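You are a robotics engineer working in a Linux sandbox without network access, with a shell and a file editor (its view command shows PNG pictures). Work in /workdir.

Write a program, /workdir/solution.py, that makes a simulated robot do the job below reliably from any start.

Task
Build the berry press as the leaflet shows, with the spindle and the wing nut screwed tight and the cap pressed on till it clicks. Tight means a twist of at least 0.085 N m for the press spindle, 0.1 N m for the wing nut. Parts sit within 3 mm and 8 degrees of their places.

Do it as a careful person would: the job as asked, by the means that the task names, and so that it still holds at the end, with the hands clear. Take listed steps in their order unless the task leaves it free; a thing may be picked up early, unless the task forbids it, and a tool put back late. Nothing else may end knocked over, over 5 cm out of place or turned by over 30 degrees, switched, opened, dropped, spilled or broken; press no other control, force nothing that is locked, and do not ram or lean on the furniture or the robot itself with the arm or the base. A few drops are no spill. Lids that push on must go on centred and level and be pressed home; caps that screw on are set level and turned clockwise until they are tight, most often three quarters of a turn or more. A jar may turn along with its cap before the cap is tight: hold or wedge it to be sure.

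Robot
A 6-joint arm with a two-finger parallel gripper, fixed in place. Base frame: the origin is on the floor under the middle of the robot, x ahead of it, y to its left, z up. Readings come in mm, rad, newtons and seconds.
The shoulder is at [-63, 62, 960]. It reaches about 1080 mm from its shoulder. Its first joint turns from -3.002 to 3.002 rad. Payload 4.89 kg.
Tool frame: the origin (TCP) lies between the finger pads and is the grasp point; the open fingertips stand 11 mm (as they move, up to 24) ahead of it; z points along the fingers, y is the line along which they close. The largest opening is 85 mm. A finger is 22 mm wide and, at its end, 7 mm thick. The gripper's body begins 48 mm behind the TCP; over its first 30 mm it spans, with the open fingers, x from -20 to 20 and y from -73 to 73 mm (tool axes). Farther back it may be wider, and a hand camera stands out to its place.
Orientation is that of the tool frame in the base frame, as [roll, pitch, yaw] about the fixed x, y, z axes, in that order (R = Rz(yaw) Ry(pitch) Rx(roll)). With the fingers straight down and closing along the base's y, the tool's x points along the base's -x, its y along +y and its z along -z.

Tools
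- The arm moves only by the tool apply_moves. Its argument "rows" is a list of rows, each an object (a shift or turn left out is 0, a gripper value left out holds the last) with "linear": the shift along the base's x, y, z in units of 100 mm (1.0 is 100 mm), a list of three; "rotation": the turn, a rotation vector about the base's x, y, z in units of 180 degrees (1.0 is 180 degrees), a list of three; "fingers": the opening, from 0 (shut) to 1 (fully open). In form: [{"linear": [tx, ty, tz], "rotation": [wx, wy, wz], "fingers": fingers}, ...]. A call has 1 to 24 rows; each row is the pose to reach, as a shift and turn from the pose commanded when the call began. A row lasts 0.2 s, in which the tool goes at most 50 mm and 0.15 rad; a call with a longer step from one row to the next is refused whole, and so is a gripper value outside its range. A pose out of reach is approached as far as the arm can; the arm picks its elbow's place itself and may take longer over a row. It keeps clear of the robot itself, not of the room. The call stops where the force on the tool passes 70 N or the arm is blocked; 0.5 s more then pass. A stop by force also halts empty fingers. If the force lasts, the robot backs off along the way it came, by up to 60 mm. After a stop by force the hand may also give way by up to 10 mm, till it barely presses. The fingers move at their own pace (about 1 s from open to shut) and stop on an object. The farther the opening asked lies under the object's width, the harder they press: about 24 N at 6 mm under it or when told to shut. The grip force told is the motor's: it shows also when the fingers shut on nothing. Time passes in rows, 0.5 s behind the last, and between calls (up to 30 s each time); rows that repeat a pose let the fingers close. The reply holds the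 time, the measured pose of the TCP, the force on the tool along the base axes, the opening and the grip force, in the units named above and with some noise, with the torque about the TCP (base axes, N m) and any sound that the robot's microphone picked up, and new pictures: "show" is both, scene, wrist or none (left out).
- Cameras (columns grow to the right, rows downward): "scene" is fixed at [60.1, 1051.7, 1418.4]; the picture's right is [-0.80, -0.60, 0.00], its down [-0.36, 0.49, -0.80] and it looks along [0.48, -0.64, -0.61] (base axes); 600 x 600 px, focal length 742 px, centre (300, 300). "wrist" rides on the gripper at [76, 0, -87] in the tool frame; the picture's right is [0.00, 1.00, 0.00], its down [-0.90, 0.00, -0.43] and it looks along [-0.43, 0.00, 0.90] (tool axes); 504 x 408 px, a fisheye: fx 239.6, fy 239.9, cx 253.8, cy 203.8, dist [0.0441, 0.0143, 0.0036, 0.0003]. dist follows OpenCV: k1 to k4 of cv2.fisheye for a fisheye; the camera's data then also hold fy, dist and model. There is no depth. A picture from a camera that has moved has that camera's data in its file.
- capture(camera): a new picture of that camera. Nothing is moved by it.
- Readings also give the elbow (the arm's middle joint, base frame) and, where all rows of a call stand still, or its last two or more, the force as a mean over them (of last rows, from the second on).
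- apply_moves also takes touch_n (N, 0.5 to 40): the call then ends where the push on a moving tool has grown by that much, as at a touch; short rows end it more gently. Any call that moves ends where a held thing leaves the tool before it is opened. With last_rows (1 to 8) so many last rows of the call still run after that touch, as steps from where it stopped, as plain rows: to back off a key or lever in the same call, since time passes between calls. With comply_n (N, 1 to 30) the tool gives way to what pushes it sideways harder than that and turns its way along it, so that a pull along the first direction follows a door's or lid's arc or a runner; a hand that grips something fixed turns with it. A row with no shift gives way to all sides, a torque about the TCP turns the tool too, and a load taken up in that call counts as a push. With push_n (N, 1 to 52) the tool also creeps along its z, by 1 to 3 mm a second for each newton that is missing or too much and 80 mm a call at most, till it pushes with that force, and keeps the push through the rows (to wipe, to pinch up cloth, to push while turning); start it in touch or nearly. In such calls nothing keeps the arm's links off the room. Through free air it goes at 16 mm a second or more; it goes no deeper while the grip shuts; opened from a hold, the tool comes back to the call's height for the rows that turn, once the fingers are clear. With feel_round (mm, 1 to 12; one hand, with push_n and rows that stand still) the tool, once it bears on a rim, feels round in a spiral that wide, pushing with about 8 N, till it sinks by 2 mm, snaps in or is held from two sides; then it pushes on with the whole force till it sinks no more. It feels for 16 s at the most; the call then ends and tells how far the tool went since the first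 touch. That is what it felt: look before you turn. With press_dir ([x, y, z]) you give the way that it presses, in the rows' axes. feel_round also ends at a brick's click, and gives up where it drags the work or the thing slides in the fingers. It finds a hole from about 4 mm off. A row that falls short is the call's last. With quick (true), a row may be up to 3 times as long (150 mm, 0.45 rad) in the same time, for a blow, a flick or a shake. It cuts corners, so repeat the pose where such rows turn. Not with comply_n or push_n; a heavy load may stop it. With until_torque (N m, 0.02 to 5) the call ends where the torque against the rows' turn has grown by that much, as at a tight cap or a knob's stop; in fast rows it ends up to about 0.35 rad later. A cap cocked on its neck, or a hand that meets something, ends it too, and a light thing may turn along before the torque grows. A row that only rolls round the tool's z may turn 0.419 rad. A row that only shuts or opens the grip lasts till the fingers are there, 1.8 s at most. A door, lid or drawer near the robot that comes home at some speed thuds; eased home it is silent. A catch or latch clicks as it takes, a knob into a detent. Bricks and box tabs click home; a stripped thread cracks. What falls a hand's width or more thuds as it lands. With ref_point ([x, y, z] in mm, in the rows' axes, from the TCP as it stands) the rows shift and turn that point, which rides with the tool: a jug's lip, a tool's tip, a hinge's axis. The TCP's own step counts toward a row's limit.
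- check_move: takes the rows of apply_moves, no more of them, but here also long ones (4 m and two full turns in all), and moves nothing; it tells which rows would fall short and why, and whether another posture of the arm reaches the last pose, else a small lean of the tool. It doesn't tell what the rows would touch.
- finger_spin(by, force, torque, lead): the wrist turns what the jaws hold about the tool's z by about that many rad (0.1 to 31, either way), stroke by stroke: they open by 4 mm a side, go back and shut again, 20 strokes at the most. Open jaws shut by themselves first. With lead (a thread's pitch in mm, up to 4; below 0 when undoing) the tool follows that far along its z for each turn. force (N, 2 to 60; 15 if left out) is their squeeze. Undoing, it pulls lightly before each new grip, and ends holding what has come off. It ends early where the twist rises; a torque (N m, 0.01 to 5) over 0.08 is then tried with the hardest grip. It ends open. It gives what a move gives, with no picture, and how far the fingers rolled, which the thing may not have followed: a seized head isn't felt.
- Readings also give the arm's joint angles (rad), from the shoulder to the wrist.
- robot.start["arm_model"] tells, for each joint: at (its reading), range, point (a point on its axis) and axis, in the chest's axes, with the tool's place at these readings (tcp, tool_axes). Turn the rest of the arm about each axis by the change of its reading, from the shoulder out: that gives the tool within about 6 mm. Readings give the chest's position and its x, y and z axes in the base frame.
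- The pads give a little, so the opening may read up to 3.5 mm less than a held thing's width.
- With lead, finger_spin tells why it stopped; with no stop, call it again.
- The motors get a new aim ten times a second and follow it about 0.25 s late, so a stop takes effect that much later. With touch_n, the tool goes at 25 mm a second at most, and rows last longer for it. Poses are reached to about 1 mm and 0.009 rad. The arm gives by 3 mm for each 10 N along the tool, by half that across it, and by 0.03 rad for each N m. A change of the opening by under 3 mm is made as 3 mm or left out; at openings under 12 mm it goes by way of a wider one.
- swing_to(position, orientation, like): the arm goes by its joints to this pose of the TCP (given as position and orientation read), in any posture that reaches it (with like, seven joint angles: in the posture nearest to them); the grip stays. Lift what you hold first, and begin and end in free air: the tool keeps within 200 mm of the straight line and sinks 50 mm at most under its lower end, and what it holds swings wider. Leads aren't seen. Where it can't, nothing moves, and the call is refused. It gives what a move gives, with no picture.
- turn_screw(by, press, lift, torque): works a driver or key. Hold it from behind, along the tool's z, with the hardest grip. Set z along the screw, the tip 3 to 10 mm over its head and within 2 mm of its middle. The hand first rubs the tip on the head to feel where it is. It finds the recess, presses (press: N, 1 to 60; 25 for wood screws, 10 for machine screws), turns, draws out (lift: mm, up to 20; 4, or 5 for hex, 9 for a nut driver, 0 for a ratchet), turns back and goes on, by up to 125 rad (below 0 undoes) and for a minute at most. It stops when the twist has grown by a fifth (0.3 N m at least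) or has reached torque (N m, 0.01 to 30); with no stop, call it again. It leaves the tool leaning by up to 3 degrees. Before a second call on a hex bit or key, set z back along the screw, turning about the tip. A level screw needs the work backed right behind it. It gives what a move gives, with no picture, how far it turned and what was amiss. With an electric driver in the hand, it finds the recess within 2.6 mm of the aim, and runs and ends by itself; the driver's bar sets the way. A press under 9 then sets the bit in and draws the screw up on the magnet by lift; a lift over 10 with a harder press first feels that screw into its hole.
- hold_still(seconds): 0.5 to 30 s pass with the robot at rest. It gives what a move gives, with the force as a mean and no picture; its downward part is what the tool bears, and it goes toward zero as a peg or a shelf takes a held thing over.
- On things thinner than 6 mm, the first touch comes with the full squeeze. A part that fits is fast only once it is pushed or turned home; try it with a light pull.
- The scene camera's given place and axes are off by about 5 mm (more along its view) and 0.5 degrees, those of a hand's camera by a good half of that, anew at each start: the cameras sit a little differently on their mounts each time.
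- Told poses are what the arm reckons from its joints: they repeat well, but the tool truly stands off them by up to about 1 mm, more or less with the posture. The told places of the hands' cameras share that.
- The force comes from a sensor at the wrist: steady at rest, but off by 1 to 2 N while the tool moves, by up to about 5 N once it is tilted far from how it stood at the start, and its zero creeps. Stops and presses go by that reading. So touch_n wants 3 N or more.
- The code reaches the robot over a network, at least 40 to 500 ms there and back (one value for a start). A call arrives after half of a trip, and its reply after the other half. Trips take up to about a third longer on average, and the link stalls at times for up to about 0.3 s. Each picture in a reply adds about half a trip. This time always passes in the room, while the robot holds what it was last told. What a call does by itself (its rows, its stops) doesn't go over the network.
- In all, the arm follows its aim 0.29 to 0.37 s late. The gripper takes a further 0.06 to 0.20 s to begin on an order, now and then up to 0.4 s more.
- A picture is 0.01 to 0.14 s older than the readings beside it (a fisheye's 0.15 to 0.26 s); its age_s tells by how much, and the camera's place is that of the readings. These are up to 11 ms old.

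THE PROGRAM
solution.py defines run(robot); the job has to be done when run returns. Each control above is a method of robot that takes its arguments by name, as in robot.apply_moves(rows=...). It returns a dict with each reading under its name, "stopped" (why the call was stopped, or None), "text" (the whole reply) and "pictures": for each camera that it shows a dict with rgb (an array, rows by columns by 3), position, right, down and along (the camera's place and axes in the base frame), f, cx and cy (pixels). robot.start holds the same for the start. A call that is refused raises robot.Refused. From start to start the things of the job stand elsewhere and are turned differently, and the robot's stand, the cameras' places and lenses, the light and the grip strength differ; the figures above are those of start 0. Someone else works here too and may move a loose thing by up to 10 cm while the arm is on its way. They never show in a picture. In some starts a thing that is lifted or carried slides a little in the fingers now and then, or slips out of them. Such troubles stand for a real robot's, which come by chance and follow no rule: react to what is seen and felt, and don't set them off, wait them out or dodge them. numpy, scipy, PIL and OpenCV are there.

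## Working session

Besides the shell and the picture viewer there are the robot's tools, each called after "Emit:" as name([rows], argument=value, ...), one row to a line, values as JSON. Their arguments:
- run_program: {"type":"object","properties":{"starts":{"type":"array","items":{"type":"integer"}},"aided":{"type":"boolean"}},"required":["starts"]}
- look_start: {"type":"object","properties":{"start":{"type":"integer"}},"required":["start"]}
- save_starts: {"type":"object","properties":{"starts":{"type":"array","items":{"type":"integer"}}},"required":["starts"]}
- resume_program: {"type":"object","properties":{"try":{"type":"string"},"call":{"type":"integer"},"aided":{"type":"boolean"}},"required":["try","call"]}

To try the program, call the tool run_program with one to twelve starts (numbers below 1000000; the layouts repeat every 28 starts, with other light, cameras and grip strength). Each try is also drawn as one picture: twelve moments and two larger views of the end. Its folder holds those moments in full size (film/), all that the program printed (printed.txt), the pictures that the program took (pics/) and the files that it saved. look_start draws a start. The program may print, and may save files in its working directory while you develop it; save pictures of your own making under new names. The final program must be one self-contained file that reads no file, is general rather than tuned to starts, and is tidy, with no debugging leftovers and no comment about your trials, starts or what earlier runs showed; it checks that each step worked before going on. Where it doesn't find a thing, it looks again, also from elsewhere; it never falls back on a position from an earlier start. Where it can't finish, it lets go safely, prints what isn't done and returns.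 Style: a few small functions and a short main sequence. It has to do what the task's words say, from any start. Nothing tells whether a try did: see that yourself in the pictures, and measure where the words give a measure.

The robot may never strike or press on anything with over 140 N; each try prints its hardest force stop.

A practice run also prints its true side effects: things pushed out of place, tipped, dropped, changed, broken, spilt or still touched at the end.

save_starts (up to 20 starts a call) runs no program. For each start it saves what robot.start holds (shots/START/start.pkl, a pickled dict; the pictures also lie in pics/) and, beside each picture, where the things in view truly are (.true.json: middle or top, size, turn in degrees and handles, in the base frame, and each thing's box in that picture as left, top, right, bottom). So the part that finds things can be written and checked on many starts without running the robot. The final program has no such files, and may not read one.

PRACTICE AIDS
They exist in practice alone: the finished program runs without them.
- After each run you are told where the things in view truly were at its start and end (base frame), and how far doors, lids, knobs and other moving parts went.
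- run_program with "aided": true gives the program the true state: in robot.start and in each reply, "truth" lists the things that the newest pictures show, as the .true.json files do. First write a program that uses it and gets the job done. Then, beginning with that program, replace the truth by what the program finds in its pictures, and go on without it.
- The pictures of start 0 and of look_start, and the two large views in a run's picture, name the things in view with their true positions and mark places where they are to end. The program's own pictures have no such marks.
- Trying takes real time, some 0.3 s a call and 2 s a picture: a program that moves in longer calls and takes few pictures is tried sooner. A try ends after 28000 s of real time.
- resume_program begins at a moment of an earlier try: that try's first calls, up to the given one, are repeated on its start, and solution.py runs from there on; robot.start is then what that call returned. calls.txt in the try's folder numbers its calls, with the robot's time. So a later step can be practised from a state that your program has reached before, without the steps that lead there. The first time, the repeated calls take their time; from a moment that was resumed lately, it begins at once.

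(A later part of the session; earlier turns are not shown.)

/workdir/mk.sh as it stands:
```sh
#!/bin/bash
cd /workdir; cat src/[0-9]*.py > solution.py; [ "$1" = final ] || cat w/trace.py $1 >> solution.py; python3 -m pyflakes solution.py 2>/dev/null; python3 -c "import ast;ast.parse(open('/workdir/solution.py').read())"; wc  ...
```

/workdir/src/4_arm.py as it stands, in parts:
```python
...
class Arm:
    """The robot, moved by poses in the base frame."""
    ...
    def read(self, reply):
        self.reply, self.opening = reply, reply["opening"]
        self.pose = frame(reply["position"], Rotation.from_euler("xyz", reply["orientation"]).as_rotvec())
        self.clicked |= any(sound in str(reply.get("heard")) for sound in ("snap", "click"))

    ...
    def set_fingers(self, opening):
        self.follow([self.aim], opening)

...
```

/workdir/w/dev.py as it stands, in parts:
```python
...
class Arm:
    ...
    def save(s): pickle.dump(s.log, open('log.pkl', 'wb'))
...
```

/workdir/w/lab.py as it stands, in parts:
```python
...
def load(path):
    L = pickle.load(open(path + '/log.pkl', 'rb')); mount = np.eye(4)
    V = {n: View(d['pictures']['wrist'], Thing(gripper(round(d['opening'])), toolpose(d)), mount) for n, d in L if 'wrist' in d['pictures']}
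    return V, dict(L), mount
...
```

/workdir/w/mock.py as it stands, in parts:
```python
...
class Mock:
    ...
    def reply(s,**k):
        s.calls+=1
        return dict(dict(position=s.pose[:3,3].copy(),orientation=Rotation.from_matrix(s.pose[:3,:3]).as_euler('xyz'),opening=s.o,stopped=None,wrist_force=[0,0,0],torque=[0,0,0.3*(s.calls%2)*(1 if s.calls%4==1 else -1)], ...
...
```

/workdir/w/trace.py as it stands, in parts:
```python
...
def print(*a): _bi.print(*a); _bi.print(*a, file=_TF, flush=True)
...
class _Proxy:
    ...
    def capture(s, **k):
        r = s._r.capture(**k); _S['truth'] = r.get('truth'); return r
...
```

```bash
cd /workdir && cat src/3_vision.py; cat w/trace.py w/nutflip.py w/t57.py w/t53.py
```

```text
# ---------------------------------------------------------------- seeing

SURE = 0.2      # the score from which a thing counts as found
SEEN = 0.12     # the score from which it counts as seen where it was expected


class View:
    """A wrist picture, with the camera's pose and a map of its edges."""

    def __init__(self, picture, hand, mount):
        self.lens, self.hand, self.mount = picture, hand, mount
        self.told = np.eye(4)
        axes = np.column_stack([picture["right"], picture["down"], picture["along"]])
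        self.told[:3, :3], self.told[:3, 3] = Rotation.from_matrix(axes).as_matrix(), picture["position"]
        self.image = cv2.GaussianBlur(picture["rgb"].astype(np.float32), (0, 0), 0.7)
        gx, gy = (cv2.Sobel(self.image, -1, *order, scale=1 / 8) for order in ((1, 0), (0, 1)))
        doubled = (gx * gx - gy * gy).sum(2) + 2j * (gx * gy).sum(2)
        crest = abs(doubled) / (cv2.dilate(abs(doubled), np.ones((3, 3))) + 1)
        doubled *= crest / (abs(doubled) + 80)
        self.edge_map = np.dstack([doubled.real, doubled.imag])

    @property
    def camera(self):
        return self.told @ self.mount

    def project(self, points, nudge=np.eye(4)):
        q, lens = apply(inv(self.camera @ nudge), points), self.lens
        off_axis = np.hypot(q[..., 0], q[..., 1]) + 1e-9
        angle = np.arctan2(off_axis, q[..., 2])
        scale = angle * np.polyval([*lens["dist"][::-1], 1], angle ** 2) / off_axis
        return q[..., :2] * scale[..., None] * (lens["f"], lens["fy"]) + (lens["cx"], lens["cy"])

    def in_frame(self, pixels):
        size = np.array(self.image.shape[1::-1])
        offset = pixels - size / 2
        return (abs(offset) < size / 2 - 4).all(-1) & (norm(offset, axis=-1) < 0.51 * size[0])

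    def visible(self, thing, others=()):
        """The thing's edge samples, in its own frame, that nothing hides; foreshortened edges get fewer."""
        eye = self.camera[:3, 3]
        edges = own_edges(thing.kind, apply(inv(thing.pose), eye))
        points = apply(thing.pose, edges[:, :3])
        rays = points - eye
        lengths = norm(np.cross(edges[:, 3:] @ thing.pose[:3, :3].T, rays), axis=1) / norm(rays, axis=1)
        seen = self.in_frame(self.project(points)) & (np.diff(np.cumsum(lengths).round(), prepend=0) > 0)
        ray = thing.at - eye
        for other in (self.hand, *others):
            nearest = eye + ray * np.clip((other.at - eye) @ ray / (ray @ ray), 0, 1)
            if norm(other.at - nearest) > other.kind.radius + thing.kind.radius:
                continue
            back = inv(other.pose)
            for solid in other.kind.solids:
                seen[seen] = ~solid.hides(apply(back, points[seen]), apply(back, eye))
        return edges[seen]

    def trace(self, pose, edges):
        """Where the edge samples fall in the picture, and their normals there."""
        pixels = self.project(apply(pose, edges[:, :3]))
        along = self.project(apply(pose, edges[:, :3] + 0.2 * edges[:, 3:])) - pixels
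        return pixels, along[:, ::-1] * (-1, 1) / (norm(along, axis=1)[:, None] + 1e-9)

    def best_shift(self, pixels, normals, slide):
        """The shift, of up to slide pixels, that lays an outline best on the picture's edges."""
        pixels, normals = (a[::1 + len(a) // 300] for a in (pixels, normals))
        shifts = np.mgrid[-slide:slide + 1, -slide:slide + 1].reshape(2, -1).T
        support = (sample(self.edge_map, pixels + shifts[:, None]) * doubled_angle(normals)).sum((1, 2))
        support = cv2.GaussianBlur(support.reshape(2 * slide + 1, -1), (0, 0), 1.0).ravel()
        return shifts[np.argmax(support * (1 - 0.1 * norm(shifts, axis=1) / max(slide, 1)))]

    def snap(self, pose, edges, reach, slide):
        """The picture's edges nearest to the model's: their pixels, normals and weights."""
        pixels, normals = self.trace(pose, edges)
        pixels += self.best_shift(pixels, normals, slide)
        steps = np.arange(-reach - 1, reach + 1.01, 0.25)
        line = pixels[:, None] + normals[:, None] * steps[:, None]
        profile = sum(sample(self.image, line + k * normals[:, None, ::-1] * (1, -1)) for k in (-1, 0, 1)) / 3
        slope = norm(profile[:, 4:] - profile[:, :-4], axis=2)
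        before, here, after, steps = slope[:, :-2], slope[:, 1:-1], slope[:, 2:], steps[3:-3]
        peaks = np.sqrt(here) * (here >= before) * (here > after)
        pick = np.arange(len(edges)), np.argmax(peaks * np.exp(-(steps / reach) ** 2), 1)
        fine = (before - after)[pick] / np.minimum((before + after - 2 * here)[pick], -1e-6) / 8
        weights = (peaks[pick] / 4.5).clip(0, 1) ** 2 * 100 / (len(edges) + 30)
        return pixels + normals * (steps[pick[1]] + fine.clip(-0.25, 0.25))[:, None], normals, weights

    def shown(self, pose, edges):
        """For each edge sample, how well the picture shows an edge that runs the same way (-1 to 1), and that way."""
        pixels, normals = self.trace(pose, edges)
        ways = doubled_angle(normals)
        return (sample(self.edge_map, pixels[None])[0] * ways).sum(1), ways

    def support(self, pose, edges):
        """How many of the samples the picture shows; what lines of one direction alone give doesn't count."""
        shown, ways = self.shown(pose, edges)
        return shown.sum() - norm((shown - shown.mean()) @ ways)


def sample(image, pixels):
    return cv2.remap(image, pixels.astype(np.float32), None, cv2.INTER_CUBIC)


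def doubled_angle(v):
    return np.stack([v[..., 0] ** 2 - v[..., 1] ** 2, 2 * v[..., 0] * v[..., 1]], -1) / ((v ** 2).sum(-1) + 1e-9)[..., None]


def own_edges(kind, eye):
    edges = np.vstack([solid.edges(eye) for solid in kind.solids])
    for solid in kind.solids:
        edges = edges[~solid.hides(edges[:, :3], eye)]
    return edges


def sightings(views, thing, others):
    return [(view, edges) for view in views if len(edges := view.visible(thing, others))]


def rated(views, thing, others=()):
    """The thing, scored by how much of its outline the pictures show."""
    seen = sightings(views, thing, others)
    shown = sum(view.support(thing.pose, edges) for view, edges in seen)
    return Thing(thing.kind, thing.pose, shown / (sum(len(edges) for _, edges in seen) + 5))


def best(things):
    return max(things, key=lambda thing: thing.score)


def nudged(pose, step):
    """The pose shifted by step[:3] and turned by step[3:6] hundredths of a radian, in the base's axes."""
    return frame(pose[:3, 3] + step[:3], step[3:6] / 100) @ shifted(pose, -pose[:3, 3])


def fit(views, thing, freedom, others=(), slide=6, mount_freedom=0.0):
    """The thing at the pose that fits the pictures best. freedom: how far each of nudged's steps may go."""
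    spread = np.r_[freedom, np.zeros(6) + mount_freedom].astype(float)
    x, free, mount = np.zeros(12), np.flatnonzero(spread), views[0].mount
    for reach, slide in ((1, slide), (3, slide // 2), (2.5, 0), (2, 0), (1.5, 0)):
        pose = nudged(thing.pose, x)
        seen = sightings(views, Thing(thing.kind, pose), others)
        if not seen:
            return Thing(thing.kind, thing.pose, 0.0)
        found = [view.snap(pose, edges, reach, slide) for view, edges in seen]
        weights = np.concatenate([weight for _, _, weight in found])

        def misses(step):
            at, nudge = nudged(thing.pose, x + step), frame(step[6:9], step[9:] / 100)
            return np.concatenate([((view.project(apply(at, edges[:, :3]), nudge) - pixels) * normals).sum(1)
                                   for (view, edges), (pixels, normals, _) in zip(seen, found)])

        miss = misses(np.zeros(12))
        slopes = np.column_stack([misses(0.1 * np.eye(12)[k]) - miss for k in free]) / 0.1
        prior, step = 1 / spread[free] ** 2, np.zeros(12)
        for tolerance in np.geomspace(reach + slide, reach / 3, 10):
            trust = slopes.T * weights / (1 + ((miss + slopes @ step[free]) / tolerance) ** 2)
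            step[free] = -np.linalg.solve(trust @ slopes + np.diag(prior), trust @ miss + prior * x[free])
        x += step
        if np.any(mount_freedom):
            mount[:] = mount @ frame(step[6:9], step[9:] / 100)
    return rated(views, Thing(thing.kind, nudged(thing.pose, x)), others)


class Sweep:
    """The edges that some pictures show in level slices of a region, for sliding a part's outline over."""
    CELL = 2.0

    def __init__(self, views, low, high):
        self.views, self.slices = views, {}
        lines = [a + self.CELL * np.arange((b - a) // (4 * self.CELL) * 4) for a, b in zip(low, high)]
        self.grid = np.dstack(np.meshgrid(*lines, indexing="ij"))

    def slice(self, z):
        z = self.CELL * round(z / self.CELL)
        if z not in self.slices:
            size = self.grid.shape[1::-1]
            points = np.pad(cv2.resize(self.grid, None, fx=0.25, fy=0.25), ((0, 0), (0, 0), (0, 1)), constant_values=z)
            total, weights = 0, 0.15
            for view in self.views:
                pixels, ray = view.project(points), view.camera[:3, 3] - points
                weight = view.in_frame(pixels) * (pixels[..., 1] < 232) * (ray[..., 2] / norm(ray, axis=2)).clip(0) ** 4
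                flat = sample(view.image, cv2.resize(pixels, size))
                gx, gy = (cv2.Sobel(flat, -1, *order, scale=1 / 8) for order in ((0, 1), (1, 0)))
                doubled = np.dstack([(gx * gx - gy * gy).sum(2), 2 * (gx * gy).sum(2)])
                weight = cv2.resize(weight.astype(np.float32), size)[..., None]
                total, weights = total + weight * doubled / (norm(doubled, axis=2)[..., None] + 100), weights + weight
            self.slices[z] = total / weights
        return self.slices[z]

    def scores(self, kind, pose):
        """How well the outline from above fits, with the pose shifted to each cell."""
        edges = own_edges(kind, 1e4 * pose[2, :3])
        edges = edges[abs(edges[:, 3:] @ pose[2, :3]) < 0.8]
        points = apply(pose, edges[:, :3])
        edges, points = (a[::1 + len(a) // 100] for a in (edges, points))
        votes = -doubled_angle((edges[:, 3:] @ pose[:3, :3].T)[:, :2]).astype(np.float32)
        total = np.zeros(self.grid.shape[:2], np.float32)
        for point, vote in zip(points, votes):
            i, j = np.round(point[:2] / self.CELL).astype(int)
            cut = self.slice(point[2])[max(i, 0):len(total) + min(i, 0), max(j, 0):total.shape[1] + min(j, 0)]
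            total[max(-i, 0):, max(-j, 0):][:len(cut), :cut.shape[1]] += cut[..., 0] * vote[0] + cut[..., 1] * vote[1]
        return total / len(points)

    def candidates(self, kind, poses, count, others=()):
        scores = np.array([self.scores(kind, pose) for pose in poses])
        top = scores.max(0)
        peaks = sorted(map(tuple, np.argwhere(top == cv2.dilate(top, np.ones((9, 9))))), key=lambda cell: -top[cell])
        things = (Thing(kind, shifted(poses[scores[:, i, j].argmax()], (*self.grid[i, j], 0)), top[i, j]) for i, j in peaks)
        return list(islice((thing for thing in things if not any(overlap(thing, other) for other in others)), count))


def fit_pan(views, guess, others=(), mount_freedom=0.0):
    """The pan near the guess: first its place, then the least turn that suits its sockets."""
    outline = Kind("rings", PAN.solids[:2]) if guess.kind is PAN else guess.kind
    pose = fit(views, Thing(outline, guess.pose), (9, 9, 0.3, 0, 0, 0), others, 14, mount_freedom).pose
    turns = np.radians(np.arange(-18, 18, 1.5))
    turned = best(rated(views[:3], Thing(guess.kind, pose @ spin(turn)), others) for turn in turns)
    return fit(views, turned, (2, 2, 0.3, 0, 0, 3), others, 0, mount_freedom)


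def calibrate(views, guess):
    """The empty pan's pose, its spout included; the camera's mount, which the views share, is corrected with it."""
    mount, trials = views[0].mount, []
    for ahead in range(-15, 16, 5):
        mount[:] = frame((0, 0, ahead))
        trials.append((fit_pan(views, guess, (), (3, 3, 3, 0.6, 0.6, 0.6)), mount.copy()))
    pan, mount[:] = max(trials, key=lambda trial: trial[0].score)
    spout = best(rated(views, Thing(Kind("spout", SPOUT), pan.pose @ spin(k * PI / 5))) for k in range(10))
    return Thing(PAN, spout.pose, pan.score)


def nearest_views(views, thing, count=3):
    def distance(view):
        pixel = view.project(thing.at + 20 * UP)
        return norm(view.camera[:3, 3] - thing.at) + 1e3 * (not view.in_frame(pixel) or pixel[1] > 235)
    return sorted(views, key=distance)[:count]


@lru_cache
def in_holder(kind):
    return Kind(kind.name, kind.solids + [kind.holder], kind.period) if kind.holder else kind


def resting(kind, heading, tilt, top, roll=0):
    """The pose in which a part rests on a level top."""
    pose = spin(heading) @ frame(turn=(0, tilt, 0)) @ spin(roll)
    return raised(pose, top - Thing(kind, pose).bottom)


def resting_poses(kind, tilt=0):
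    """Poses that stand for all the ways in which a part may rest at this tilt, whichever end is which."""
    headings = np.arange(0, PI if tilt else kind.period or 0.1, PI / 24 if kind.period else PI / 12)
    tops = [BOARD_TOP] if kind.holder or kind.name == PAN.name else [TABLE_TOP + 5] if tilt else [TABLE_TOP, BOARD_TOP]
    rolls = (0, PI / 2) if tilt and kind.period else (0,)
    leaning = [spin(turn) @ frame((0, 0, TABLE_TOP + 6), (lean, 0, 0)) for lean in kind.leans for turn in np.arange(8) * PI / 4]
    return [resting(kind, heading, tilt, top, roll) for top, heading, roll in product(tops, headings, rolls)] + leaning


def moved_to(thing, pose):
    """The thing at this pose, but with its middle where it was."""
    return Thing(thing.kind, shifted(pose, thing.middle - Thing(thing.kind, pose).middle))


def settled(thing):
    """The thing resting flat on the table or the board."""
    level = moved_to(thing, resting(thing.kind, thing.heading, thing.tilt, 0))
    return Thing(thing.kind, raised(level.pose, min(TABLE_TOP - level.bottom, BOARD_TOP - level.bottom, key=abs)))


def end_for_end(thing):
    return Thing(thing.kind, thing.pose @ frame(thing.kind.height * UP, (PI, 0, 0)), thing.score)


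def orient_nut(views, nut, others):
    """The wing nut with its ends the right way round: the wings sit nearer its top."""
    return max(nut, end_for_end(nut), key=lambda way: fit(views, way, (2, 2, 1, 0, 0, 3), others, 2).score)


def orient_cap(views, cap):
    """The cap with its ends the right way round: the open one has a dark middle."""
    def facing(view, way):
        ray = way.at - view.camera[:3, 3]
        return ray @ way.pose[:3, 2] / norm(ray)

    view, way = max(product(views, (cap, end_for_end(cap))), key=lambda pair: facing(*pair))
    middle, face = (np.median(sample(view.image, view.project(apply(way.pose, np.insert(ring(radius), 2, 0, 1)))[None]))
                    for radius in (2, 7.5))
    return way if middle < 0.75 * face else end_for_end(way)


def fit_resting(views, guess, others, close=False):
    """The part near the guess: flat on the table or the board, unless it fits clearly better tilted."""
    kind, level, slide = guess.kind, frame(guess.at, guess.heading * UP), 8 if close else 3

    def fit_flat(start, slide=slide):
        return fit(views, start, (5, 5, 0.3, 0, 0, 8 * start.has_heading), others, slide)

    def fit_free(start):
        return fit(views, start, (5, 5, 4, 12, 12, 8 * start.has_heading), others, slide)

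    if guess.bottom > BOARD_TOP + 15:
        return fit_free(guess)
    if kind.holder and not guess.lies:
        level[2, 3] = BOARD_TOP
        found = fit_flat(Thing(in_holder(kind), level))
        leans = (-0.28, -0.14, 0.14, 0.28) if close and found.score < SURE else ()
        leaning = [fit_free(Thing(kind, level @ frame(turn=(0, lean, 0)))) for lean in leans]
        beside = [fit_flat(Thing(kind, level @ frame((lean * kind.height, 0, 0)))) for lean in leans]
        found = best([found] + leaning + beside)
        return Thing(kind, found.pose, found.score)
    if kind.holder:     # fallen, it may lie across something, or be rolled over by its stud
        for axis, turns in (level[:3, 1], (-0.25, 0, 0.25)), (guess.pose[:3, 2], (-0.6, 0, 0.6, 1.5)):
            guess = best(fit_free(moved_to(guess, frame(turn=turn * axis) @ guess.pose)) for turn in turns)
    if kind is CAP:
        ways = resting_poses(kind)[:1] + resting_poses(kind, PI / 2)[::2]
        guess = best(fit_flat(settled(moved_to(guess, way))) for way in ways)
    leaning = [Thing(kind, level @ spin(k * PI / 2) @ frame((0, 0, TABLE_TOP + 6 - level[2, 3]), (lean, 0, 0)))
               for lean in kind.leans for k in range(4)]
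    free = best(map(fit_free, [guess] + leaning))
    if len(kind.rests) > 1:
        free = best([free, fit_free(end_for_end(free))])
    flat = fit_flat(settled(free), 2)
    return flat if flat.score > 0.85 * free.score else free


# ======== DEV TRACE ========
import pickle as _pk, time as _tm, traceback as _tb, builtins as _bi
_LOG, _S = [], dict(built=[], fit=None, n=0, t=0.0, calls=0)
np.set_printoptions(precision=1, suppress=True, linewidth=200)
_TF = open('trace.txt', 'w')
def _p(*a): _bi.print(f"[{_S['t']:6.1f} c{_S['calls']}]", *a, file=_TF, flush=True)
def print(*a): _bi.print(*a); _bi.print(*a, file=_TF, flush=True)
def _d(t): return f"{t.kind.name} {t.at.round(1)} yaw {np.degrees(yaw_of(t.pose)):.1f} tilt {np.degrees(norm(lean_of(t.pose[:3,2]))):.1f} s {t.score:.2f}"
def _m(a, b):
    m = inv(a) @ b
    return f"d{m[:3,3].round(1)} r{np.degrees(turn_of(m)).round(1)}"
def _wrap(owner, name, after):
    get, put = (owner.get, owner.__setitem__) if isinstance(owner, dict) else (lambda n: getattr(owner, n), lambda n, v: setattr(owner, n, v))
    f = get(name)
    def g(*a, **k):
        r = f(*a, **k); after(r, *a, **k); return r
    put(name, g)
_G = globals()
_wrap(_G, 'fit', lambda r, views, thing, *a, **k: _S.update(fit=(thing.pose.copy(), r)))
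def _lastfit(): return f"{_m(_S['fit'][0], _S['fit'][1].pose)} s {_S['fit'][1].score:.2f}"
def _call(r, arm, control, **k):
    y = arm.reply; _S['t'] = y['time']; _S['calls'] += 1
    _LOG.append(('call', _S['calls'], control, {a: b for a, b in k.items() if a != 'rows'}, {a: b for a, b in y.items() if a not in ('pictures', 'truth')}))
    if 'rows' in k and k.get('touch_n', 0) > 5 or y['stopped'] and 'touch_n' not in k or y.get('heard') or control != 'apply_moves' or 'push_n' in k:
        _p('   call', control, {a: b for a, b in k.items() if a != 'rows'}, 'stopped:', y['stopped'], 'heard:', y.get('heard'), y['position'], 'F', y['wrist_force'], 'T', y['torque'], 'o', y['opening'],
           [l for l in y['text'].split('\n') if l.split(':')[0] not in y and l.strip() and l.strip()[0] not in '[]'])
_wrap(Arm, 'call', _call)
def _view(v, arm):
    _S['calls'] += 1; _S['n'] += 1; _S['vpose'] = arm.pose; b = _S.get('bench')
    state = dict(mount=arm.mount.copy(), board=b.board and b.board.pose, pan=b.pan and b.pan.pose, loose=[(t.kind.name, t.pose) for t in b.loose],
                 built=list(_S['built']), truth=_S.get('truth'), load=b.load and (b.load.kind.name, b.load.pose, b.load.width, b.load.taken_at))
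    _LOG.append(('view', _S['calls'], dict(v.lens, rgb=cv2.imencode('.png', v.lens['rgb'])[1]), arm.pose, arm.opening, state))
_wrap(Arm, 'view', _view)
_wrap(Bench, '__init__', lambda r, b, robot: _S.update(bench=b))
def _stock(r, b):
    _p('stock', _d(b.board), '|', _d(b.pan), 'mount', b.arm.mount[:3, 3], turn_of(b.arm.mount) * 100)
    _p('   staves', ' '.join(f'{t.score:.2f}' for t in b.loose if t.kind is STAVE))
    for t in b.loose:
        if t.kind is not STAVE: _p('  ', _d(t))
_wrap(Bench, 'take_stock', _stock)
for _n in ('fit_pan', 'fit_resting'): _wrap(_G, _n, lambda r, *a, **k: _S.update(found=r))
def _on(r, views, nut, others): _p('  nut ends', len(views), [round(float(fit(views, w, (2, 2, 1, 0, 0, 3), others, 2).score), 2) for w in (r, end_for_end(r))], 'slant %.0f' % np.degrees(r.slant), 'changed' * (r is not nut))
_wrap(_G, 'orient_nut', _on)
def _oc(r, views, cap):
    view, way = max(product(views, (cap, end_for_end(cap))), key=lambda p: (p[1].at - p[0].camera[:3, 3]) @ p[1].pose[:3, 2] / norm(p[1].at - p[0].camera[:3, 3]))
    m, f = (np.median(sample(view.image, view.project(apply(way.pose, np.insert(ring(q), 2, 0, 1)))[None])) for q in (2, 7.5))
    _p('  cap ends', len(views), 'middle %.0f face %.0f' % (m, f), 'slant %.0f' % np.degrees(r.slant))
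_wrap(_G, 'orient_cap', _oc)
_measure = Bench.measure
def _meas(b, thing, guess):
    old = guess.pose; sc = []; r0 = _G['rated']
    def rr(views, *a):
        t = r0(views, *a)
        if len(views) == 1: sc.append(round(float(t.score), 2))
        return t
    _G['rated'] = rr
    try: ok = _measure(b, thing, guess)
    finally: _G['rated'] = r0
    _p('measure', ok, _d(_S['found']), _m(old, _S['found'].pose), sc); return ok
Bench.measure = _meas
_wrap(Bench, 'has_stayed', lambda r, b, t, v: _p('  stayed', t.kind.name, r, _lastfit()))
def _lu(r, b, seat, period):
    t = b.carried(_S['vpose'])[0]; mid = apply(t.pose, [0, 0, t.kind.points[:, 2].max() / 2])
    for x in _S.get('truth') or []:
        if t.kind.name in x['name'] and norm(mid - x['centre']) < 20: _p('  load', t.kind.name, f"d{(x['centre'] - mid).round(1)} tilt {x['tilt']}")
_wrap(_G, 'line_up', _lu)
_wrap(Bench, 'build_in', lambda r, b, part, seat: _S['built'].append((part.kind.name, seat)))
class _Proxy:
    def __init__(s, robot): s._r = robot
    def __getattr__(s, n): return getattr(s._r, n)
    def capture(s, **k):
        r = s._r.capture(**k); _S['truth'] = r.get('truth'); return r
_wrap(_G, 'sits_at', lambda r, b, part, seat: _p('  SITS', part.kind.name, r, _lastfit()))
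_wrap(_G, 'choose_grip', lambda r, b, part, seat: _p('  grip w', r.width, *['yaw %.0f lean %.0f gap %.1f |' % (np.degrees(yaw_of(g @ DOWN)), np.degrees(norm(lean_of(-g[:3, 2]))), b.gaps(g, r.width + SLACK, 10, part).min()) for g in (r.here, r.there)], 'cost %.0f %.0f %.0f' % (r.cost, strain(r.here), crowding(b, part, r.here, r.width))))
_wrap(Arm, 'feel_to', lambda r, arm, goal: _p('  feel', round(r, 1), 'touch' if arm.reply['stopped'] else '', (arm.pose - goal)[:2, 3], 'F', arm.reply['wrist_force'], 'o', arm.opening))
_run = run
def run(robot):
    t0 = _tm.process_time()
    try: _run(_Proxy(robot))
    except Exception: _tb.print_exc(file=__import__('sys').stdout)
    _p('cpu', round(_tm.process_time() - t0), 'views', _S['n'])
    _pk.dump(_LOG, open('log.pkl', 'wb'))

def _run(robot):
    bench = Bench(robot); bench.take_stock(); steps = leaflet_steps(); real = orient_nut
    for k, (kind, seat, _) in enumerate((steps[-2], steps[-2], steps[-1])):
        _G['orient_nut'] = real if k else lambda *a: end_for_end(real(*a))
        for _ in range(4):
            try:
                if bench.load: set_down(bench, bench.load.taken_at)
                fetch(bench, kind, seat); set_down(bench, bench.load.taken_at); _p('ROUND', k, 'done'); break
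            except Trouble as t:
                print(t); bench.back_off()
import sys,re
S=open('/workdir/w/lab.py').read()
OLD={}; exec(S.replace('/workdir/src/','/workdir/w/src_027/'),OLD)
NEW={}; exec(S,NEW)
import numpy as np, time
for run in sys.argv[1:]:
    L=NEW['Log'](run); O=OLD['Log'].__new__(OLD['Log']); O.__dict__=L.__dict__
    T=open(f'/workdir/runs/{run}/trace.txt').read().split('\n'); n=0; tt=[0,0]
    for l in T:
        if 'measure True' not in l or 'True pan' in l: continue
        c=int(re.search(r' c(\d+)\]',l).group(1)); at=np.array(re.search(r'True [a-z ]+\[(.*?)\]',l).group(1).split(),float); res=[]
        for k,(G,X) in enumerate(((OLD,O),(NEW,L))):
            b=X.bench(X.ids[X.ids.index(c)+1]); part=min(b.loose,key=lambda t:np.linalg.norm(t.middle[:2]-at[:2])); t0=time.time()
            step=G['leaflet_steps']()[len(X.raw[c][5]['built'])]
            if part.tilt:
                g=G['choose_grip'](b,part,G['grips_for_turning'](part,b.standing_places(part))); aw=G['is_awkward'](b,part,g,*[3][:k])
            else:
                g=G['choose_grip'](b,part,G['grips_for_seats'](part,[b.pan.pose@step[1]])); aw=G['is_awkward'](b,part,g)
            tt[k]+=time.time()-t0
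            f=lambda p:'yaw %.0f lean %.0f gap %.1f'%(np.degrees(G['yaw_of'](p@G['DOWN'])),np.degrees(np.arccos(-p[2,2].clip(-1,1))),b.gaps(p,g.width+14,10,part).min())
            res.append((g,aw,f'w{g.width} {f(g.here)} > {f(g.there)} {"AWK" if aw else ""}'))
        n+=1
        if res[0][1]!=res[1][1] or abs(res[0][0].here-res[1][0].here).max()>1e-3 or part.tilt: print(run[4:],c,part.kind.name,'|',res[0][2],'||',res[1][2])
    print(run,n,np.round(tt),flush=True); del L,O
exec(open('/workdir/w/lab.py').read())
k='out of reach, approached as far as the arm can'
for run,cs in (('029_start76',range(44,57)),('029_start70',range(56,66))):
    L=Log(run); print(run)
    for c in cs:
        if c not in L.calls: continue
        y=L.calls[c][4]; p=toolpose(y); w=wrist_of(p); r=apply(w,(-99.7,-133.3,0))
        print(c,p[:3,3].round(),'z',p[:3,2].round(2),'q',np.delete(y['joint angles'],2).round(2),'end',r.round(),'strain %.0f'%strain(p),str(y.get(k,''))[:90],str(y['stopped'])[:40],[x for x in y if 'lean' in x or 'hardest' in x])
```

```bash
cd /workdir/w && cat lab.py && python3 t53.py 2>&1 | cut -c1-260; ls ../runs | tail -20
```

```text
import glob, pickle, time, sys
exec(''.join(open(f).read() for f in sorted(glob.glob('/workdir/src/[0-9]*.py'))))
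np.set_printoptions(precision=2, suppress=True, linewidth=170)
KINDS={k.name:k for k in [k for g in KIT for k in g]+[PAN]}
def toolpose(d):
    T = np.eye(4); T[:3,:3] = Rotation.from_euler('xyz', d['orientation']).as_matrix(); T[:3,3] = d['position']; return T
def load(path):
    L = pickle.load(open(path + '/log.pkl', 'rb')); mount = np.eye(4)
    V = {n: View(d['pictures']['wrist'], Thing(gripper(round(d['opening'])), toolpose(d)), mount) for n, d in L if 'wrist' in d['pictures']}
    return V, dict(L), mount
class Log:
        L = pickle.load(open('/workdir/runs/' + path + '/log.pkl', 'rb'))
        s.raw = {e[1]: e for e in L if e[0] == 'view'}; s.calls = {e[1]: e for e in L if e[0] == 'call'}; s.ids = list(s.raw)
        s.old = int(path[:3]) <= 23; s.mount = s.raw[s.ids[-1]][5]['mount'].copy()
    def view(s, c):
        _, _, lens, pose, o, _ = s.raw[c]
        return View(dict(lens, rgb=cv2.imdecode(lens['rgb'], 1)), Thing(gripper(round(o)), pose), s.mount)
    def bench(s, c):
        _, _, _, pose, o, st = s.raw[c]; b = Bench.__new__(Bench)
        b.arm = type('A', (), dict(pose=pose, aim=pose, opening=o))()
        b.board = None if st['board'] is None else Thing(BOARD, st['board']); b.leaflet = b.board and Thing(LEAFLET, b.board.pose @ frame((273, 0, 0)))
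        b.pan = None if st['pan'] is None else Thing(PAN, st['pan'])
        fix = lambda n, p: p @ spin(PI / 2) if s.old and n == 'stave' else p
        b.loose = [Thing(KINDS[n], fix(n, p)) for n, p in st['loose']]
        for n, p in st['built']: p = fix(n, p); b.loose.append(Thing(KINDS[n], p)); b.build_in(b.loose[-1], p)
        b.truth = st.get('truth'); b.tried = []; b.holders = []
        l = st['load']; b.load = l and Load(KINDS[l[0]], l[1], width=l[2], taken_at=l[3])
        return b
def overlay(v, things, half=60, k=4, others=(), centre=None, label='', dots=True):
    uvs = [v.project(apply(t.pose, v.visible(t, others)[:, :3])) for t in things]
    uv = np.vstack(uvs) if uvs else np.zeros((0,2)); c = (uv.mean(0) if centre is None and len(uv) else np.array(centre if centre is not None else (252,204))).round()
    A = np.array([[k, 0, (half - c[0]) * k], [0, k, (half - c[1]) * k]], float)
    im = cv2.warpAffine(v.lens['rgb'][:, :, ::-1], A, (int(2 * half * k),) * 2, flags=cv2.INTER_CUBIC)
    for p in uv[:len(uv)*dots] @ A[:, :2].T + A[:, 2]: cv2.circle(im, tuple(np.round(p * 16).astype(int)), 16, (0, 255, 0), -1, cv2.LINE_AA, 4)
    cv2.putText(im, label, (5, 20), 0, 0.6, (0, 255, 255), 2)
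    return im
def sheet(ims, cols, path='/workdir/w/a.png'):
    ims = list(ims)
    while len(ims) % cols: ims.append(ims[0] * 0)
    cv2.imwrite(path, np.vstack([np.hstack(ims[i:i + cols]) for i in range(0, len(ims), cols)]))
def desc(t): return f"{t.kind.name:8s} {t.at.round(1)} yaw {np.degrees(yaw_of(t.pose)):6.1f} tilt {np.degrees(norm(lean_of(t.pose[:3,2]))):4.1f} s {t.score:.2f}"
def dm(a, b):
    m = inv(a) @ b
    return f"d{m[:3,3].round(1)} r{np.degrees(turn_of(m)).round(1)}"
029_start76
44 [471. 105. 765.] z [-0.67  0.36 -0.65] q [-0.2   0.63  1.84  1.62  1.36  0.18] end [543. -99. 996.] strain 0  None []
45 [472. 104. 765.] z [-0.68  0.36 -0.65] q [-0.2   0.63  1.84  1.62  1.36  0.18] end [544. -99. 996.] strain 0  None []
46 [471. 105. 785.] z [-0.67  0.36 -0.65] q [-0.2   0.59  1.84  1.58  1.36  0.18] end [ 543.  -99. 1016.] strain 0  None []
47 [304. 231. 838.] z [ 0.78 -0.46 -0.43] q [1.01 0.53 2.6  3.2  2.7  1.49] end [176. 186. 936.] strain 1  None []
48 [305. 231. 800.] z [ 0.78 -0.45 -0.43] q [1.01 0.7  2.58 3.36 2.7  1.49] end [176. 186. 896.] strain 1  stopped in row 14: the force on the tool []
49 [305. 231. 800.] z [ 0.78 -0.45 -0.43] q [1.01 0.7  2.58 3.36 2.7  1.49] end [176. 186. 896.] strain 1  None []
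50 [304. 231. 840.] z [ 0.78 -0.45 -0.43] q [1.01 0.52 2.6  3.2  2.7  1.49] end [176. 185. 936.] strain 1  None []
51 [348. 246. 817.] z [ 0.83 -0.53 -0.17] q [0.98 0.87 2.44 3.44 2.96 1.94] end [203. 217. 848.] strain 2  stopped in row 2: the force on the tool  []
52 [355. 244. 816.] z [ 0.85 -0.51 -0.16] q [0.97 0.98 2.4  3.77 2.97 1.83] end [207. 215. 817.] strain 2  stopped in row 1: the force on the tool  []
53 [392. 234. 892.] z [ 0.78 -0.61 -0.14] q [0.88 0.66 2.41 3.29 3.   2.09] end [243. 221. 907.] strain 2  stopped in row 5: the force on the tool  []
54 [399. 246. 864.] z [ 0.79 -0.6  -0.13] q [0.88 0.79 2.36 3.42 3.   2.09] end [250. 233. 870.] strain 2  stopped in row 2: the force on the tool  []
55 [398. 248. 862.] z [ 0.79 -0.59 -0.13] q [0.89 0.8  2.35 3.46 3.   2.08] end [249. 234. 865.] strain 2  None []
56 [398. 248. 862.] z [ 0.79 -0.59 -0.13] q [0.89 0.8  2.35 3.46 3.   2.08] end [249. 233. 865.] strain 2 row 1 (row 1: joint 5 at its end (1 is at the shoulder); short by 20.0 mm and 0.0 rad) None []
029_start70
56 [330. 106. 765.] z [-0.71 -0.29 -0.64] q [ 0.09  0.48  2.14  1.77  1.79 -0.18] end [450.  37. 995.] strain 0  None []
57 [328. 105. 784.] z [-0.71 -0.28 -0.65] q [ 0.09  0.43  2.14  1.73  1.79 -0.19] end [ 446.   35. 1016.] strain 0  None []
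58 [356. 256. 838.] z [ 0.78 -0.45 -0.43] q [0.92 0.6  2.49 3.34 2.68 1.3 ] end [216. 208. 919.] strain 1  None []
59 [356. 255. 801.] z [ 0.78 -0.45 -0.42] q [0.93 0.76 2.47 3.47 2.69 1.3 ] end [215. 207. 879.] strain 1  stopped in row 14: the force on the tool []
60 [355. 255. 800.] z [ 0.79 -0.45 -0.42] q [0.93 0.76 2.47 3.48 2.7  1.3 ] end [214. 208. 877.] strain 1  None []
61 [355. 255. 800.] z [ 0.79 -0.45 -0.42] q [0.93 0.76 2.47 3.48 2.7  1.3 ] end [214. 208. 877.] strain 1  None []
62 [356. 255. 838.] z [ 0.79 -0.45 -0.42] q [0.93 0.62 2.49 3.37 2.7  1.29] end [215. 208. 915.] strain 1  None []
63 [391. 256. 803.] z [ 0.74 -0.56 -0.36] q [0.88 0.75 2.36 3.22 2.78 1.57] end [251. 232. 879.] strain 2  stopped in row 2: the force on the tool  []
64 [403. 256. 801.] z [ 0.75 -0.56 -0.37] q [0.85 0.78 2.35 3.32 2.76 1.62] end [259. 229. 871.] strain 2  stopped in row 1: the force on the tool  []
65 [412. 254. 810.] z [ 0.76 -0.59 -0.29] q [0.85 0.81 2.32 3.32 2.84 1.74] end [265. 235. 861.] strain 2  stopped in row 3: the force on the tool  []
027_start131
027_start133
027_start135
028_start112
028_start33
028_start45
028_start52
028_start57
028_start70
028_start78
028_start80
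029_start112
029_start122
029_start45
029_start52
029_start57
029_start70
029_start76
029_start78
029_start82
```

```bash
cd /workdir && for s in 76 70; do echo == $s; cut -c1-260 runs/029_start$s/trace.txt | head -40; done
```

```text
== 76
[  56.2 c33] stock board [425. 519. 740.] yaw -0.1 tilt 0.0 s 0.35 | pan [315.9 535.  749.7] yaw 53.0 tilt 0.0 s 0.48 mount [-0.9  0.8 -4. ] [ 0.1 -0.1  0. ]
[  56.2 c33]    staves 0.35 0.34 0.31 0.31 0.30 0.30 0.29 0.27 0.27 0.21
[  56.2 c33]    hoop [494.8 759.8 749.9] yaw 90.3 tilt 0.0 s 0.50
[  56.2 c33]    spindle [509.5 380.  750.1] yaw 0.0 tilt 0.0 s 0.38
[  56.2 c33]    plate [504.7 259.5 749.8] yaw 0.0 tilt 0.0 s 0.59
[  56.2 c33]    block [329.3 354.3 750. ] yaw 89.2 tilt 0.0 s 0.47
[  56.2 c33]    block [400.  354.4 750.1] yaw 89.5 tilt 0.0 s 0.42
[  56.2 c33]    washer [399.5 264.8 749.9] yaw 1.6 tilt 0.0 s 0.54
[  56.2 c33]    cap [369.  139.7 750.4] yaw -93.5 tilt 90.0 s 0.48
[  56.2 c33]    wing nut [455.3 111.6 756. ] yaw -0.0 tilt 0.0 s 0.38
[  98.2 c41]   nut ends 2 [0.54, 0.43] slant 0 
[  98.2 c41] measure True wing nut [455.8 112.7 740. ] yaw 152.2 tilt 0.0 s 0.52 d[-0.   1.2 16. ] r[-180.    -3.6    0. ] [0.51, 0.52]
[  98.2 c41]   grip w 26 yaw -28 lean 50 gap 2.4 | yaw -30 lean 65 gap 4.8 | cost 20 0 29
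[ 102.4 c43]   stayed wing nut True d[-0.2 -0.4  0. ] r[ 0.   0.  -0.1] s 0.46
[ 106.1 c44]   feel -0.2  [-0.1  0.2] F [0.3, -0.1, -0.5] o 40.8
[ 118.3 c48]   feel 5.1 touch [-0.1  0.4] F [1.5, 0.9, 1.3] o 26.0
[ 122.7 c51]    call apply_moves {} stopped: stopped in row 2: the force on the tool passed its limit at 188 N (the readings are from after the stop); the commanded pose is now the measured one heard: None [348.1, 245.5, 816.6] F [50.5, -8.3, -37.2] T [1.78, -
the arm stopped on its way (stopped in row 2: the force on the tool passed its limit at 188 N (the readings are from after the stop); the commanded pose is now the measured one)
[ 123.5 c52]    call apply_moves {} stopped: stopped in row 1: the force on the tool passed its limit at 101 N (the readings are from after the stop); the commanded pose is now the measured one heard: None [354.7, 243.8, 815.9] F [63.8, -22.6, -5.0] T [3.55, -
[ 126.0 c53]    call apply_moves {} stopped: stopped in row 5: the force on the tool passed its limit at 94 N (the readings are from after the stop); the commanded pose is now the measured one heard: None [391.8, 234.1, 891.7] F [17.4, 14.8, -9.2] T [0.14, -1.
[ 127.2 c54]    call apply_moves {} stopped: stopped in row 2: the force on the tool passed its limit at 78 N (the readings are from after the stop); the commanded pose is now the measured one heard: None [399.0, 246.4, 864.0] F [17.8, 7.9, -22.2] T [-0.01, -2
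the arm stopped on its way (stopped in row 2: the force on the tool passed its limit at 78 N (the readings are from after the stop); the commanded pose is now the measured one)
the arm stopped on its way (None)
the arm stopped on its way (None)
[ 136.8 c66] measure False wing nut [325.7 219.8 795.2] yaw 153.0 tilt 128.8 s 0.03 d[-3.3  0.9 10.7] r[177.7  -1.7  22.1] [0.01, 0.05]
the arm stopped on its way (None)
the arm stopped on its way (None)
the arm stopped on its way (None)
the arm stopped on its way (None)
the arm stopped on its way (None)
the arm stopped on its way (None)
the arm stopped on its way (None)
the arm stopped on its way (None)
[ 160.9 c92] cpu 39 views 24
== 70
[  56.4 c32] stock board [425.9 568.8 740. ] yaw -0.1 tilt 0.0 s 0.43 | pan [432.3 585.3 749.8] yaw 42.5 tilt 0.0 s 0.56 mount [-1.3 -1.1 -3.1] [-0.7  0.1 -0.1]
[  56.4 c32]    staves 0.38 0.36 0.36 0.34 0.34 0.32 0.31 0.28 0.27 0.27
[  56.4 c32]    hoop [495.6 809.9 749.8] yaw 89.9 tilt 0.0 s 0.49
[  56.4 c32]    spindle [510.8 430.1 750.1] yaw 0.0 tilt 0.0 s 0.41
[  56.4 c32]    plate [505.5 310.2 749.6] yaw 0.0 tilt 0.0 s 0.66
[  56.4 c32]    block [296.7 384.8 749.6] yaw 37.6 tilt 0.0 s 0.51
[  56.4 c32]    block [400.8 404.8 749.6] yaw 89.6 tilt 0.0 s 0.49
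[  56.4 c32]    cap [299.6 320.9 768.4] yaw 0.0 tilt 0.0 s 0.65
[  56.4 c32]    washer [498.1 138.4 739.9] yaw 90.4 tilt 0.0 s 0.65
[  56.4 c32]    wing nut [333.6 174.7 755.8] yaw -0.0 tilt 0.0 s 0.49
[  94.4 c36] measure False wing nut [335.  188.  734.9] yaw 23.4 tilt 4.1 s 0.03 d[  6.4 -11.8  20.8] r[-178.1    1.6   -5.7] [0.04, 0.02]
[ 118.1 c52]   nut ends 2 [0.56, 0.46] slant 0 
[ 118.1 c52] measure True wing nut [312.7  99.3 739.8] yaw 21.8 tilt 0.0 s 0.53 d[0.1 0.4 0. ] r[0.  0.  0.1] [0.57, 0.47]
[ 118.1 c52]   grip w 26 yaw 22 lean 50 gap 2.2 | yaw -30 lean 65 gap 4.8 | cost 21 0 30
[ 122.3 c54]   stayed wing nut True d[-0.1  0.   0. ] r[ 0.   0.  -0.1] s 0.52
[ 126.0 c55]   feel 0.1  [0.4 0.1] F [0.7, -1.0, 0.0] o 40.0
[ 137.9 c59]   feel 5.6 touch [-0.3 -0.2] F [1.5, -1.2, 2.6] o 26.0
[ 140.3 c60]    call apply_moves {'push_n': 10, 'press_dir': [0, 0, -1]} stopped: None heard: None [355.1, 255.0, 800.3] F [-0.1, 0.4, 8.1] T [0.21, 0.28, 0.08] o 26.0 []
[ 145.6 c63]    call apply_moves {} stopped: stopped in row 2: the force on the tool passed its limit at 322 N (the readings are from after the stop); the commanded pose is now the measured one heard: None [391.1, 256.3, 803.1] F [-32.8, 8.6, 47.2] T [10.45, 1
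the arm stopped on its way (stopped in row 2: the force on the tool passed its limit at 322 N (the readings are from after the stop); the commanded pose is now the measured one)
[ 146.9 c64]    call apply_moves {} stopped: stopped in row 1: the force on the tool passed its limit at 92 N (the readings are from after the stop); the commanded pose is now the measured one heard: None [403.0, 255.6, 801.2] F [16.4, -3.2, -13.1] T [2.13, -0
[ 148.2 c65]    call apply_moves {} stopped: stopped in row 3: the force on the tool passed its limit at 107 N (the readings are from after the stop); the commanded pose is now the measured one heard: None [411.8, 254.1, 810.3] F [46.1, 22.7, 4.6] T [1.71, 0.6
[ 150.4 c66]    call apply_moves {} stopped: stopped in row 6: the force on the tool passed its limit at 217 N (the readings are from after the stop); the commanded pose is now the measured one heard: None [471.2, 248.7, 863.9] F [68.5, 5.6, -0.4] T [0.67, -0.
the arm stopped on its way (stopped in row 6: the force on the tool passed its limit at 217 N (the readings are from after the stop); the commanded pose is now the measured one)
[ 151.4 c67]    call apply_moves {} stopped: stopped in row 1: the force on the tool passed its limit at 158 N (the readings are from after the stop); the commanded pose is now the measured one heard: None [443.1, 246.9, 823.5] F [22.3, -4.3, -8.5] T [1.08, -2
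[ 154.3 c69]    call apply_moves {} stopped: stopped in row 1: the force on the tool passed its limit at 89 N (the readings are from after the stop); the commanded pose is now the measured one heard: None [446.2, 249.3, 879.1] F [21.5, 6.6, -1.2] T [0.28, -0.2
the arm stopped on its way (stopped in row 1: the force on the tool passed its limit at 89 N (the readings are from after the stop); the commanded pose is now the measured one)
[ 159.1 c72]    call apply_moves {} stopped: stopped in row 7: the force on the tool passed its limit at 180 N (the readings are from after the stop); the commanded pose is now the measured one heard: None [491.2, 227.8, 879.6] F [43.0, 1.3, -6.3] T [0.13, -0.
the arm stopped on its way (stopped in row 7: the force on the tool passed its limit at 180 N (the readings are from after the stop); the commanded pose is now the measured one)
[ 159.8 c73]    call apply_moves {} stopped: stopped in row 1: the force on the tool passed its limit at 112 N (the readings are from after the stop); the commanded pose is now the measured one heard: None [470.9, 233.9, 858.5] F [2.7, -4.9, 1.8] T [0.39, 0.14
[ 160.6 c74]    call apply_moves {} stopped: stopped in row 2: the arm was blocked (arm near the robot's body); the commanded pose is now the measured one heard: None [467.4, 234.5, 863.0] F [2.4, -2.3, 3.6] T [0.39, 0.43, 0.04] o 77.2 []
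[ 167.4 c78] measure False wing nut [361.4 251.6 785.9] yaw 151.4 tilt 70.0 s 0.06 d[ 2.3 -0.1 -8.7] r[-0.3 -5.1  1.5] [0.0, 0.06]
[ 191.2 c94]   nut ends 2 [0.58, 0.45] slant 180 changed
[ 191.2 c94] measure True wing nut [348.1 259.2 749.9] yaw 150.2 tilt 0.0 s 0.48 d[ 0.1  0.9 -0.1] r[0.  0.  0.5] [0.39, 0.54]
[ 191.2 c94]   grip w 26 yaw -30 lean 40 gap 3.8 | yaw -30 lean 74 gap 9.6 | cost 0 1 20
[ 195.8 c96]   stayed wing nut True d[0.6 0.6 0. ] r[ 0.  -0.   0.4] s 0.53
[ 199.3 c97]   feel -0.4  [ 0.4 -0.4] F [0.5, -0.4, 1.2] o 40.0
[ 202.0 c99]    call apply_moves {} stopped: stopped in row 4: the held thing left the tool; the commanded pose is now the measured one heard: None [335.0, 267.0, 797.6] F [0.9, -0.5, 0.7] T [0.06, 0.16, -0.02] o 0.0 []
the wing nut slipped out of the fingers
[ 217.8 c109]   nut ends 2 [0.59, 0.43] slant 180 
```

```bash
cd /workdir/w && cat > t58.py <<'E'
exec(open('/workdir/w/lab.py').read())
import os
for d in sorted(glob.glob('/workdir/runs/02[3-9]_*')):
    if not os.path.exists(d+'/log.pkl'): continue
    L=pickle.load(open(d+'/log.pkl','rb')); rows=[]
    for e in L:
        if e[0]!='call': continue
        y=e[4]; q=np.delete(y['joint angles'],2)
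        rows.append((e[1],q,y['opening'],y['stopped']))
    hi=[r for r in rows if r[1][4]>2.15]
    if hi:
        m=max(hi,key=lambda r:r[1][4]); m85=[r for r in hi if r[2]>80]
        print(d[14:],len(hi),'max',m[0],m[1],m[2],'| open:',(lambda r:(r[0],r[1]))(max(m85,key=lambda r:r[1][4])) if m85 else '')
    del L
E
python3 t58.py 2>&1 | cut -c1-200
```

```text
023_start37 4 max 548 [1.06 0.76 2.6  3.92 2.28 0.81] 35.6 | open: 
025_start78 4 max 477 [0.61 0.43 2.64 3.42 2.19 1.02] 21.7 | open: 
025_start82 11 max 525 [0.67 0.64 2.56 3.62 2.36 1.02] 36.1 | open: 
026_start12 11 max 672 [1.11 0.98 1.46 2.96 2.3  0.86] 36.0 | open: 
026_start14 11 max 758 [ 1.3   0.9   1.42  2.6   2.4  -1.94] 8.8 | open: 
026_start66 8 max 477 [0.49 0.5  2.51 3.08 2.44 1.49] 35.6 | open: 
027_start112 4 max 403 [0.4  0.32 2.38 2.41 2.22 2.02] 26.0 | open: 
027_start122 8 max 499 [0.44 0.52 2.52 3.16 2.44 1.42] 21.7 | open: 
029_start112 8 max 86 [0.38 0.37 2.3  2.41 2.23 1.98] 26.0 | open: 
029_start122 8 max 152 [ 0.62  0.63  2.23  3.32  2.34 -2.18] 21.7 | open: 
029_start57 8 max 60 [0.65 0.46 2.44 3.22 2.2  1.06] 40.0 | open: 
029_start70 45 max 69 [0.81 0.67 2.26 2.94 3.01 2.19] 77.6 | open: (72, array([0.71, 0.66, 2.18, 2.76, 3.01, 2.15]))
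029_start76 43 max 67 [0.89 0.8  2.35 3.46 3.01 2.08] 84.0 | open: (67, array([0.89, 0.8 , 2.35, 3.46, 3.01, 2.08]))
029_start78 4 max 47 [ 0.78  0.68  1.92  1.39  2.33 -0.26] 26.0 | open: 
029_start82 15 max 166 [ 0.6   0.47  2.29  2.64  2.28 -1.41] 20.4 | open: 
```

```bash
cd /workdir && sed -n 45,56p runs/029_start76/calls.txt | cut -c1-400; cat runs/029_start76/printed.txt | tail -20 | cut -c1-300
```

```text
45 107.6 s apply_moves
46 109.1 s apply_moves
47 115.0 s apply_moves
48 118.3 s apply_moves
49 119.4 s apply_moves
50 120.8 s apply_moves
51 122.7 s apply_moves
52 123.5 s apply_moves
53 126.0 s apply_moves
54 127.2 s apply_moves
55 128.1 s apply_moves
56 129.1 s apply_moves
the arm stopped on its way (stopped in row 2: the force on the tool passed its limit at 188 N (the readings are from after the stop); the commanded pose is now the measured one)
the arm stopped on its way (stopped in row 2: the force on the tool passed its limit at 78 N (the readings are from after the stop); the commanded pose is now the measured one)
the arm stopped on its way (None)
the arm stopped on its way (None)
the arm stopped on its way (None)
the arm stopped on its way (None)
the arm stopped on its way (None)
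the arm stopped on its way (None)
the arm stopped on its way (None)
the arm stopped on its way (None)
the arm stopped on its way (None)
the arm stopped on its way (None)
```

```bash
cd /workdir && cat > w/probe.py <<'E'

def _run(robot):
    arm = Arm(robot)
    def show(tag):
        y = arm.reply; print(tag, y['time'], y['position'], y['joint angles'], 'F', y['wrist_force'], 'o', y['opening'], y['stopped'], [k for k in y if 'reach' in k])
    show('start')
    print(robot.check_move(rows=[{'fingers': 1.0}])['text'][:400])
    for o in range(45, 86, 5):
        arm.set_fingers(o); show(o)
        if arm.reply['stopped'] or norm(arm.reply['wrist_force']) > 10: break
    import PIL.Image
    PIL.Image.fromarray(robot.capture(camera='scene')['pictures']['scene']['rgb']).save('probe.png')
E
./mk.sh w/probe.py
```

```text
1366 solution.py
```

Emit:
resume_program(try="029_start76", call=50, aided=true)

```text
start 76: the program ran to its end; ended at 129 s after 9 calls; force stops 0; side effects: none; picture: runs/030_start76/film.png
truly, at the start (base frame, mm): iron press pan middle [324.0, 529.0, 769.0], turned 53.0 degrees; oak stave middle [325.0, 850.0, 785.0], turned 0.0 degrees; oak stave middle [325.0, 805.0, 785.0], turned 0.0 degrees; oak stave middle [325.0, 760.0, 785.0], turned 0.0 degrees; oak stave middle [325.0, 715.0, 785.0], turned 0.0 degrees; oak stave middle [325.0, 670.0, 785.0], turned 0.0 degrees; oak stave middle [385.0, 850.0, 785.0], turned 0.0 degrees; oak stave middle [385.0, 805.0, 785.0], turned 0.0 degrees; oak stave middle [385.0, 760.0, 785.0], turned 0.0 degrees; oak stave middle [385.0, 715.0, 785.0], turned 0.0 degrees; oak stave middle [385.0, 670.0, 785.0], turned 0.0 degrees; steel hoop middle [495.0, 760.0, 757.0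], turned -90.0 degrees; pressing plate middle [505.0, 260.0, 783.0], turned -90.0 degrees; pressing block middle [400.0, 355.0, 757.0], turned -90.0 degrees; pressing block middle [330.0, 355.0, 757.0], turned -90.0 degrees; thrust washer middle [400.0, 265.0, 754.0], turned -90.0 degrees
truly, at the end (base frame, mm): iron press pan middle [324.0, 529.0, 769.0], turned 53.0 degrees; oak stave middle [325.0, 850.0, 785.0], turned 0.0 degrees; oak stave middle [325.0, 805.0, 785.0], turned 0.0 degrees; oak stave middle [325.0, 760.0, 785.0], turned 0.0 degrees; oak stave middle [325.0, 715.0, 785.0], turned 0.0 degrees; oak stave middle [325.0, 670.0, 785.0], turned 0.0 degrees; oak stave middle [385.0, 850.0, 785.0], turned 0.0 degrees; oak stave middle [385.0, 805.0, 785.0], turned 0.0 degrees; oak stave middle [385.0, 760.0, 785.0], turned 0.0 degrees; oak stave middle [385.0, 715.0, 785.0], turned 0.0 degrees; oak stave middle [385.0, 670.0, 785.0], turned 0.0 degrees; steel hoop middle [495.0, 760.0, 757.0], turned -90.0 degrees; pressing plate middle [505.0, 260.0, 783.0], turned -90.0 degrees; pressing block middle [400.0, 355.0, 757.0], turned -90.0 degrees; pressing block middle [330.0, 355.0, 757.0], turned -90.0 degrees; thrust washer middle [400.0, 265.0, 754.0], turned -90.0 degrees
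start 120.8 [304.7, 230.7, 840.1] [1.011, 0.525, 0.0, 2.604, 3.203, 2.7, 1.491] F [1.8, 0.7, 0.4] o 40.0 None []
every row is in reach
45 122.0 [304.8, 230.7, 840.1] [1.011, 0.525, 0.0, 2.604, 3.203, 2.7, 1.491] F [1.9, 0.8, 0.4] o 45.2 None []
50 123.1 [304.8, 230.7, 840.1] [1.011, 0.525, 0.0, 2.604, 3.203, 2.7, 1.491] F [1.7, 0.8, 0.6] o 50.0 None []
55 124.2 [304.8, 230.7, 840.1] [1.012, 0.525, 0.0, 2.604, 3.203, 2.7, 1.491] F [1.8, 0.7, 0.5] o 55.2 None []
60 125.3 [304.8, 230.7, 840.1] [1.011, 0.525, 0.0, 2.604, 3.203, 2.7, 1.491] F [1.7, 1.0, 0.3] o 60.0 None []
65 126.4 [304.8, 230.7, 840.1] [1.012, 0.525, 0.0, 2.604, 3.203, 2.7, 1.491] F [1.8, 0.8, 0.3] o 65.2 None []
70 127.5 [305.0, 230.7, 839.9] [1.011, 0.527, 0.0, 2.604, 3.204, 2.702, 1.492] F [2.3, 1.0, -1.0] o 70.0 None []
75 128.7 [306.7, 230.9, 835.7] [1.016, 0.579, 0.0, 2.599, 3.26, 2.73, 1.517] F [11.7, 5.3, -25.7] o 73.2 None []
```

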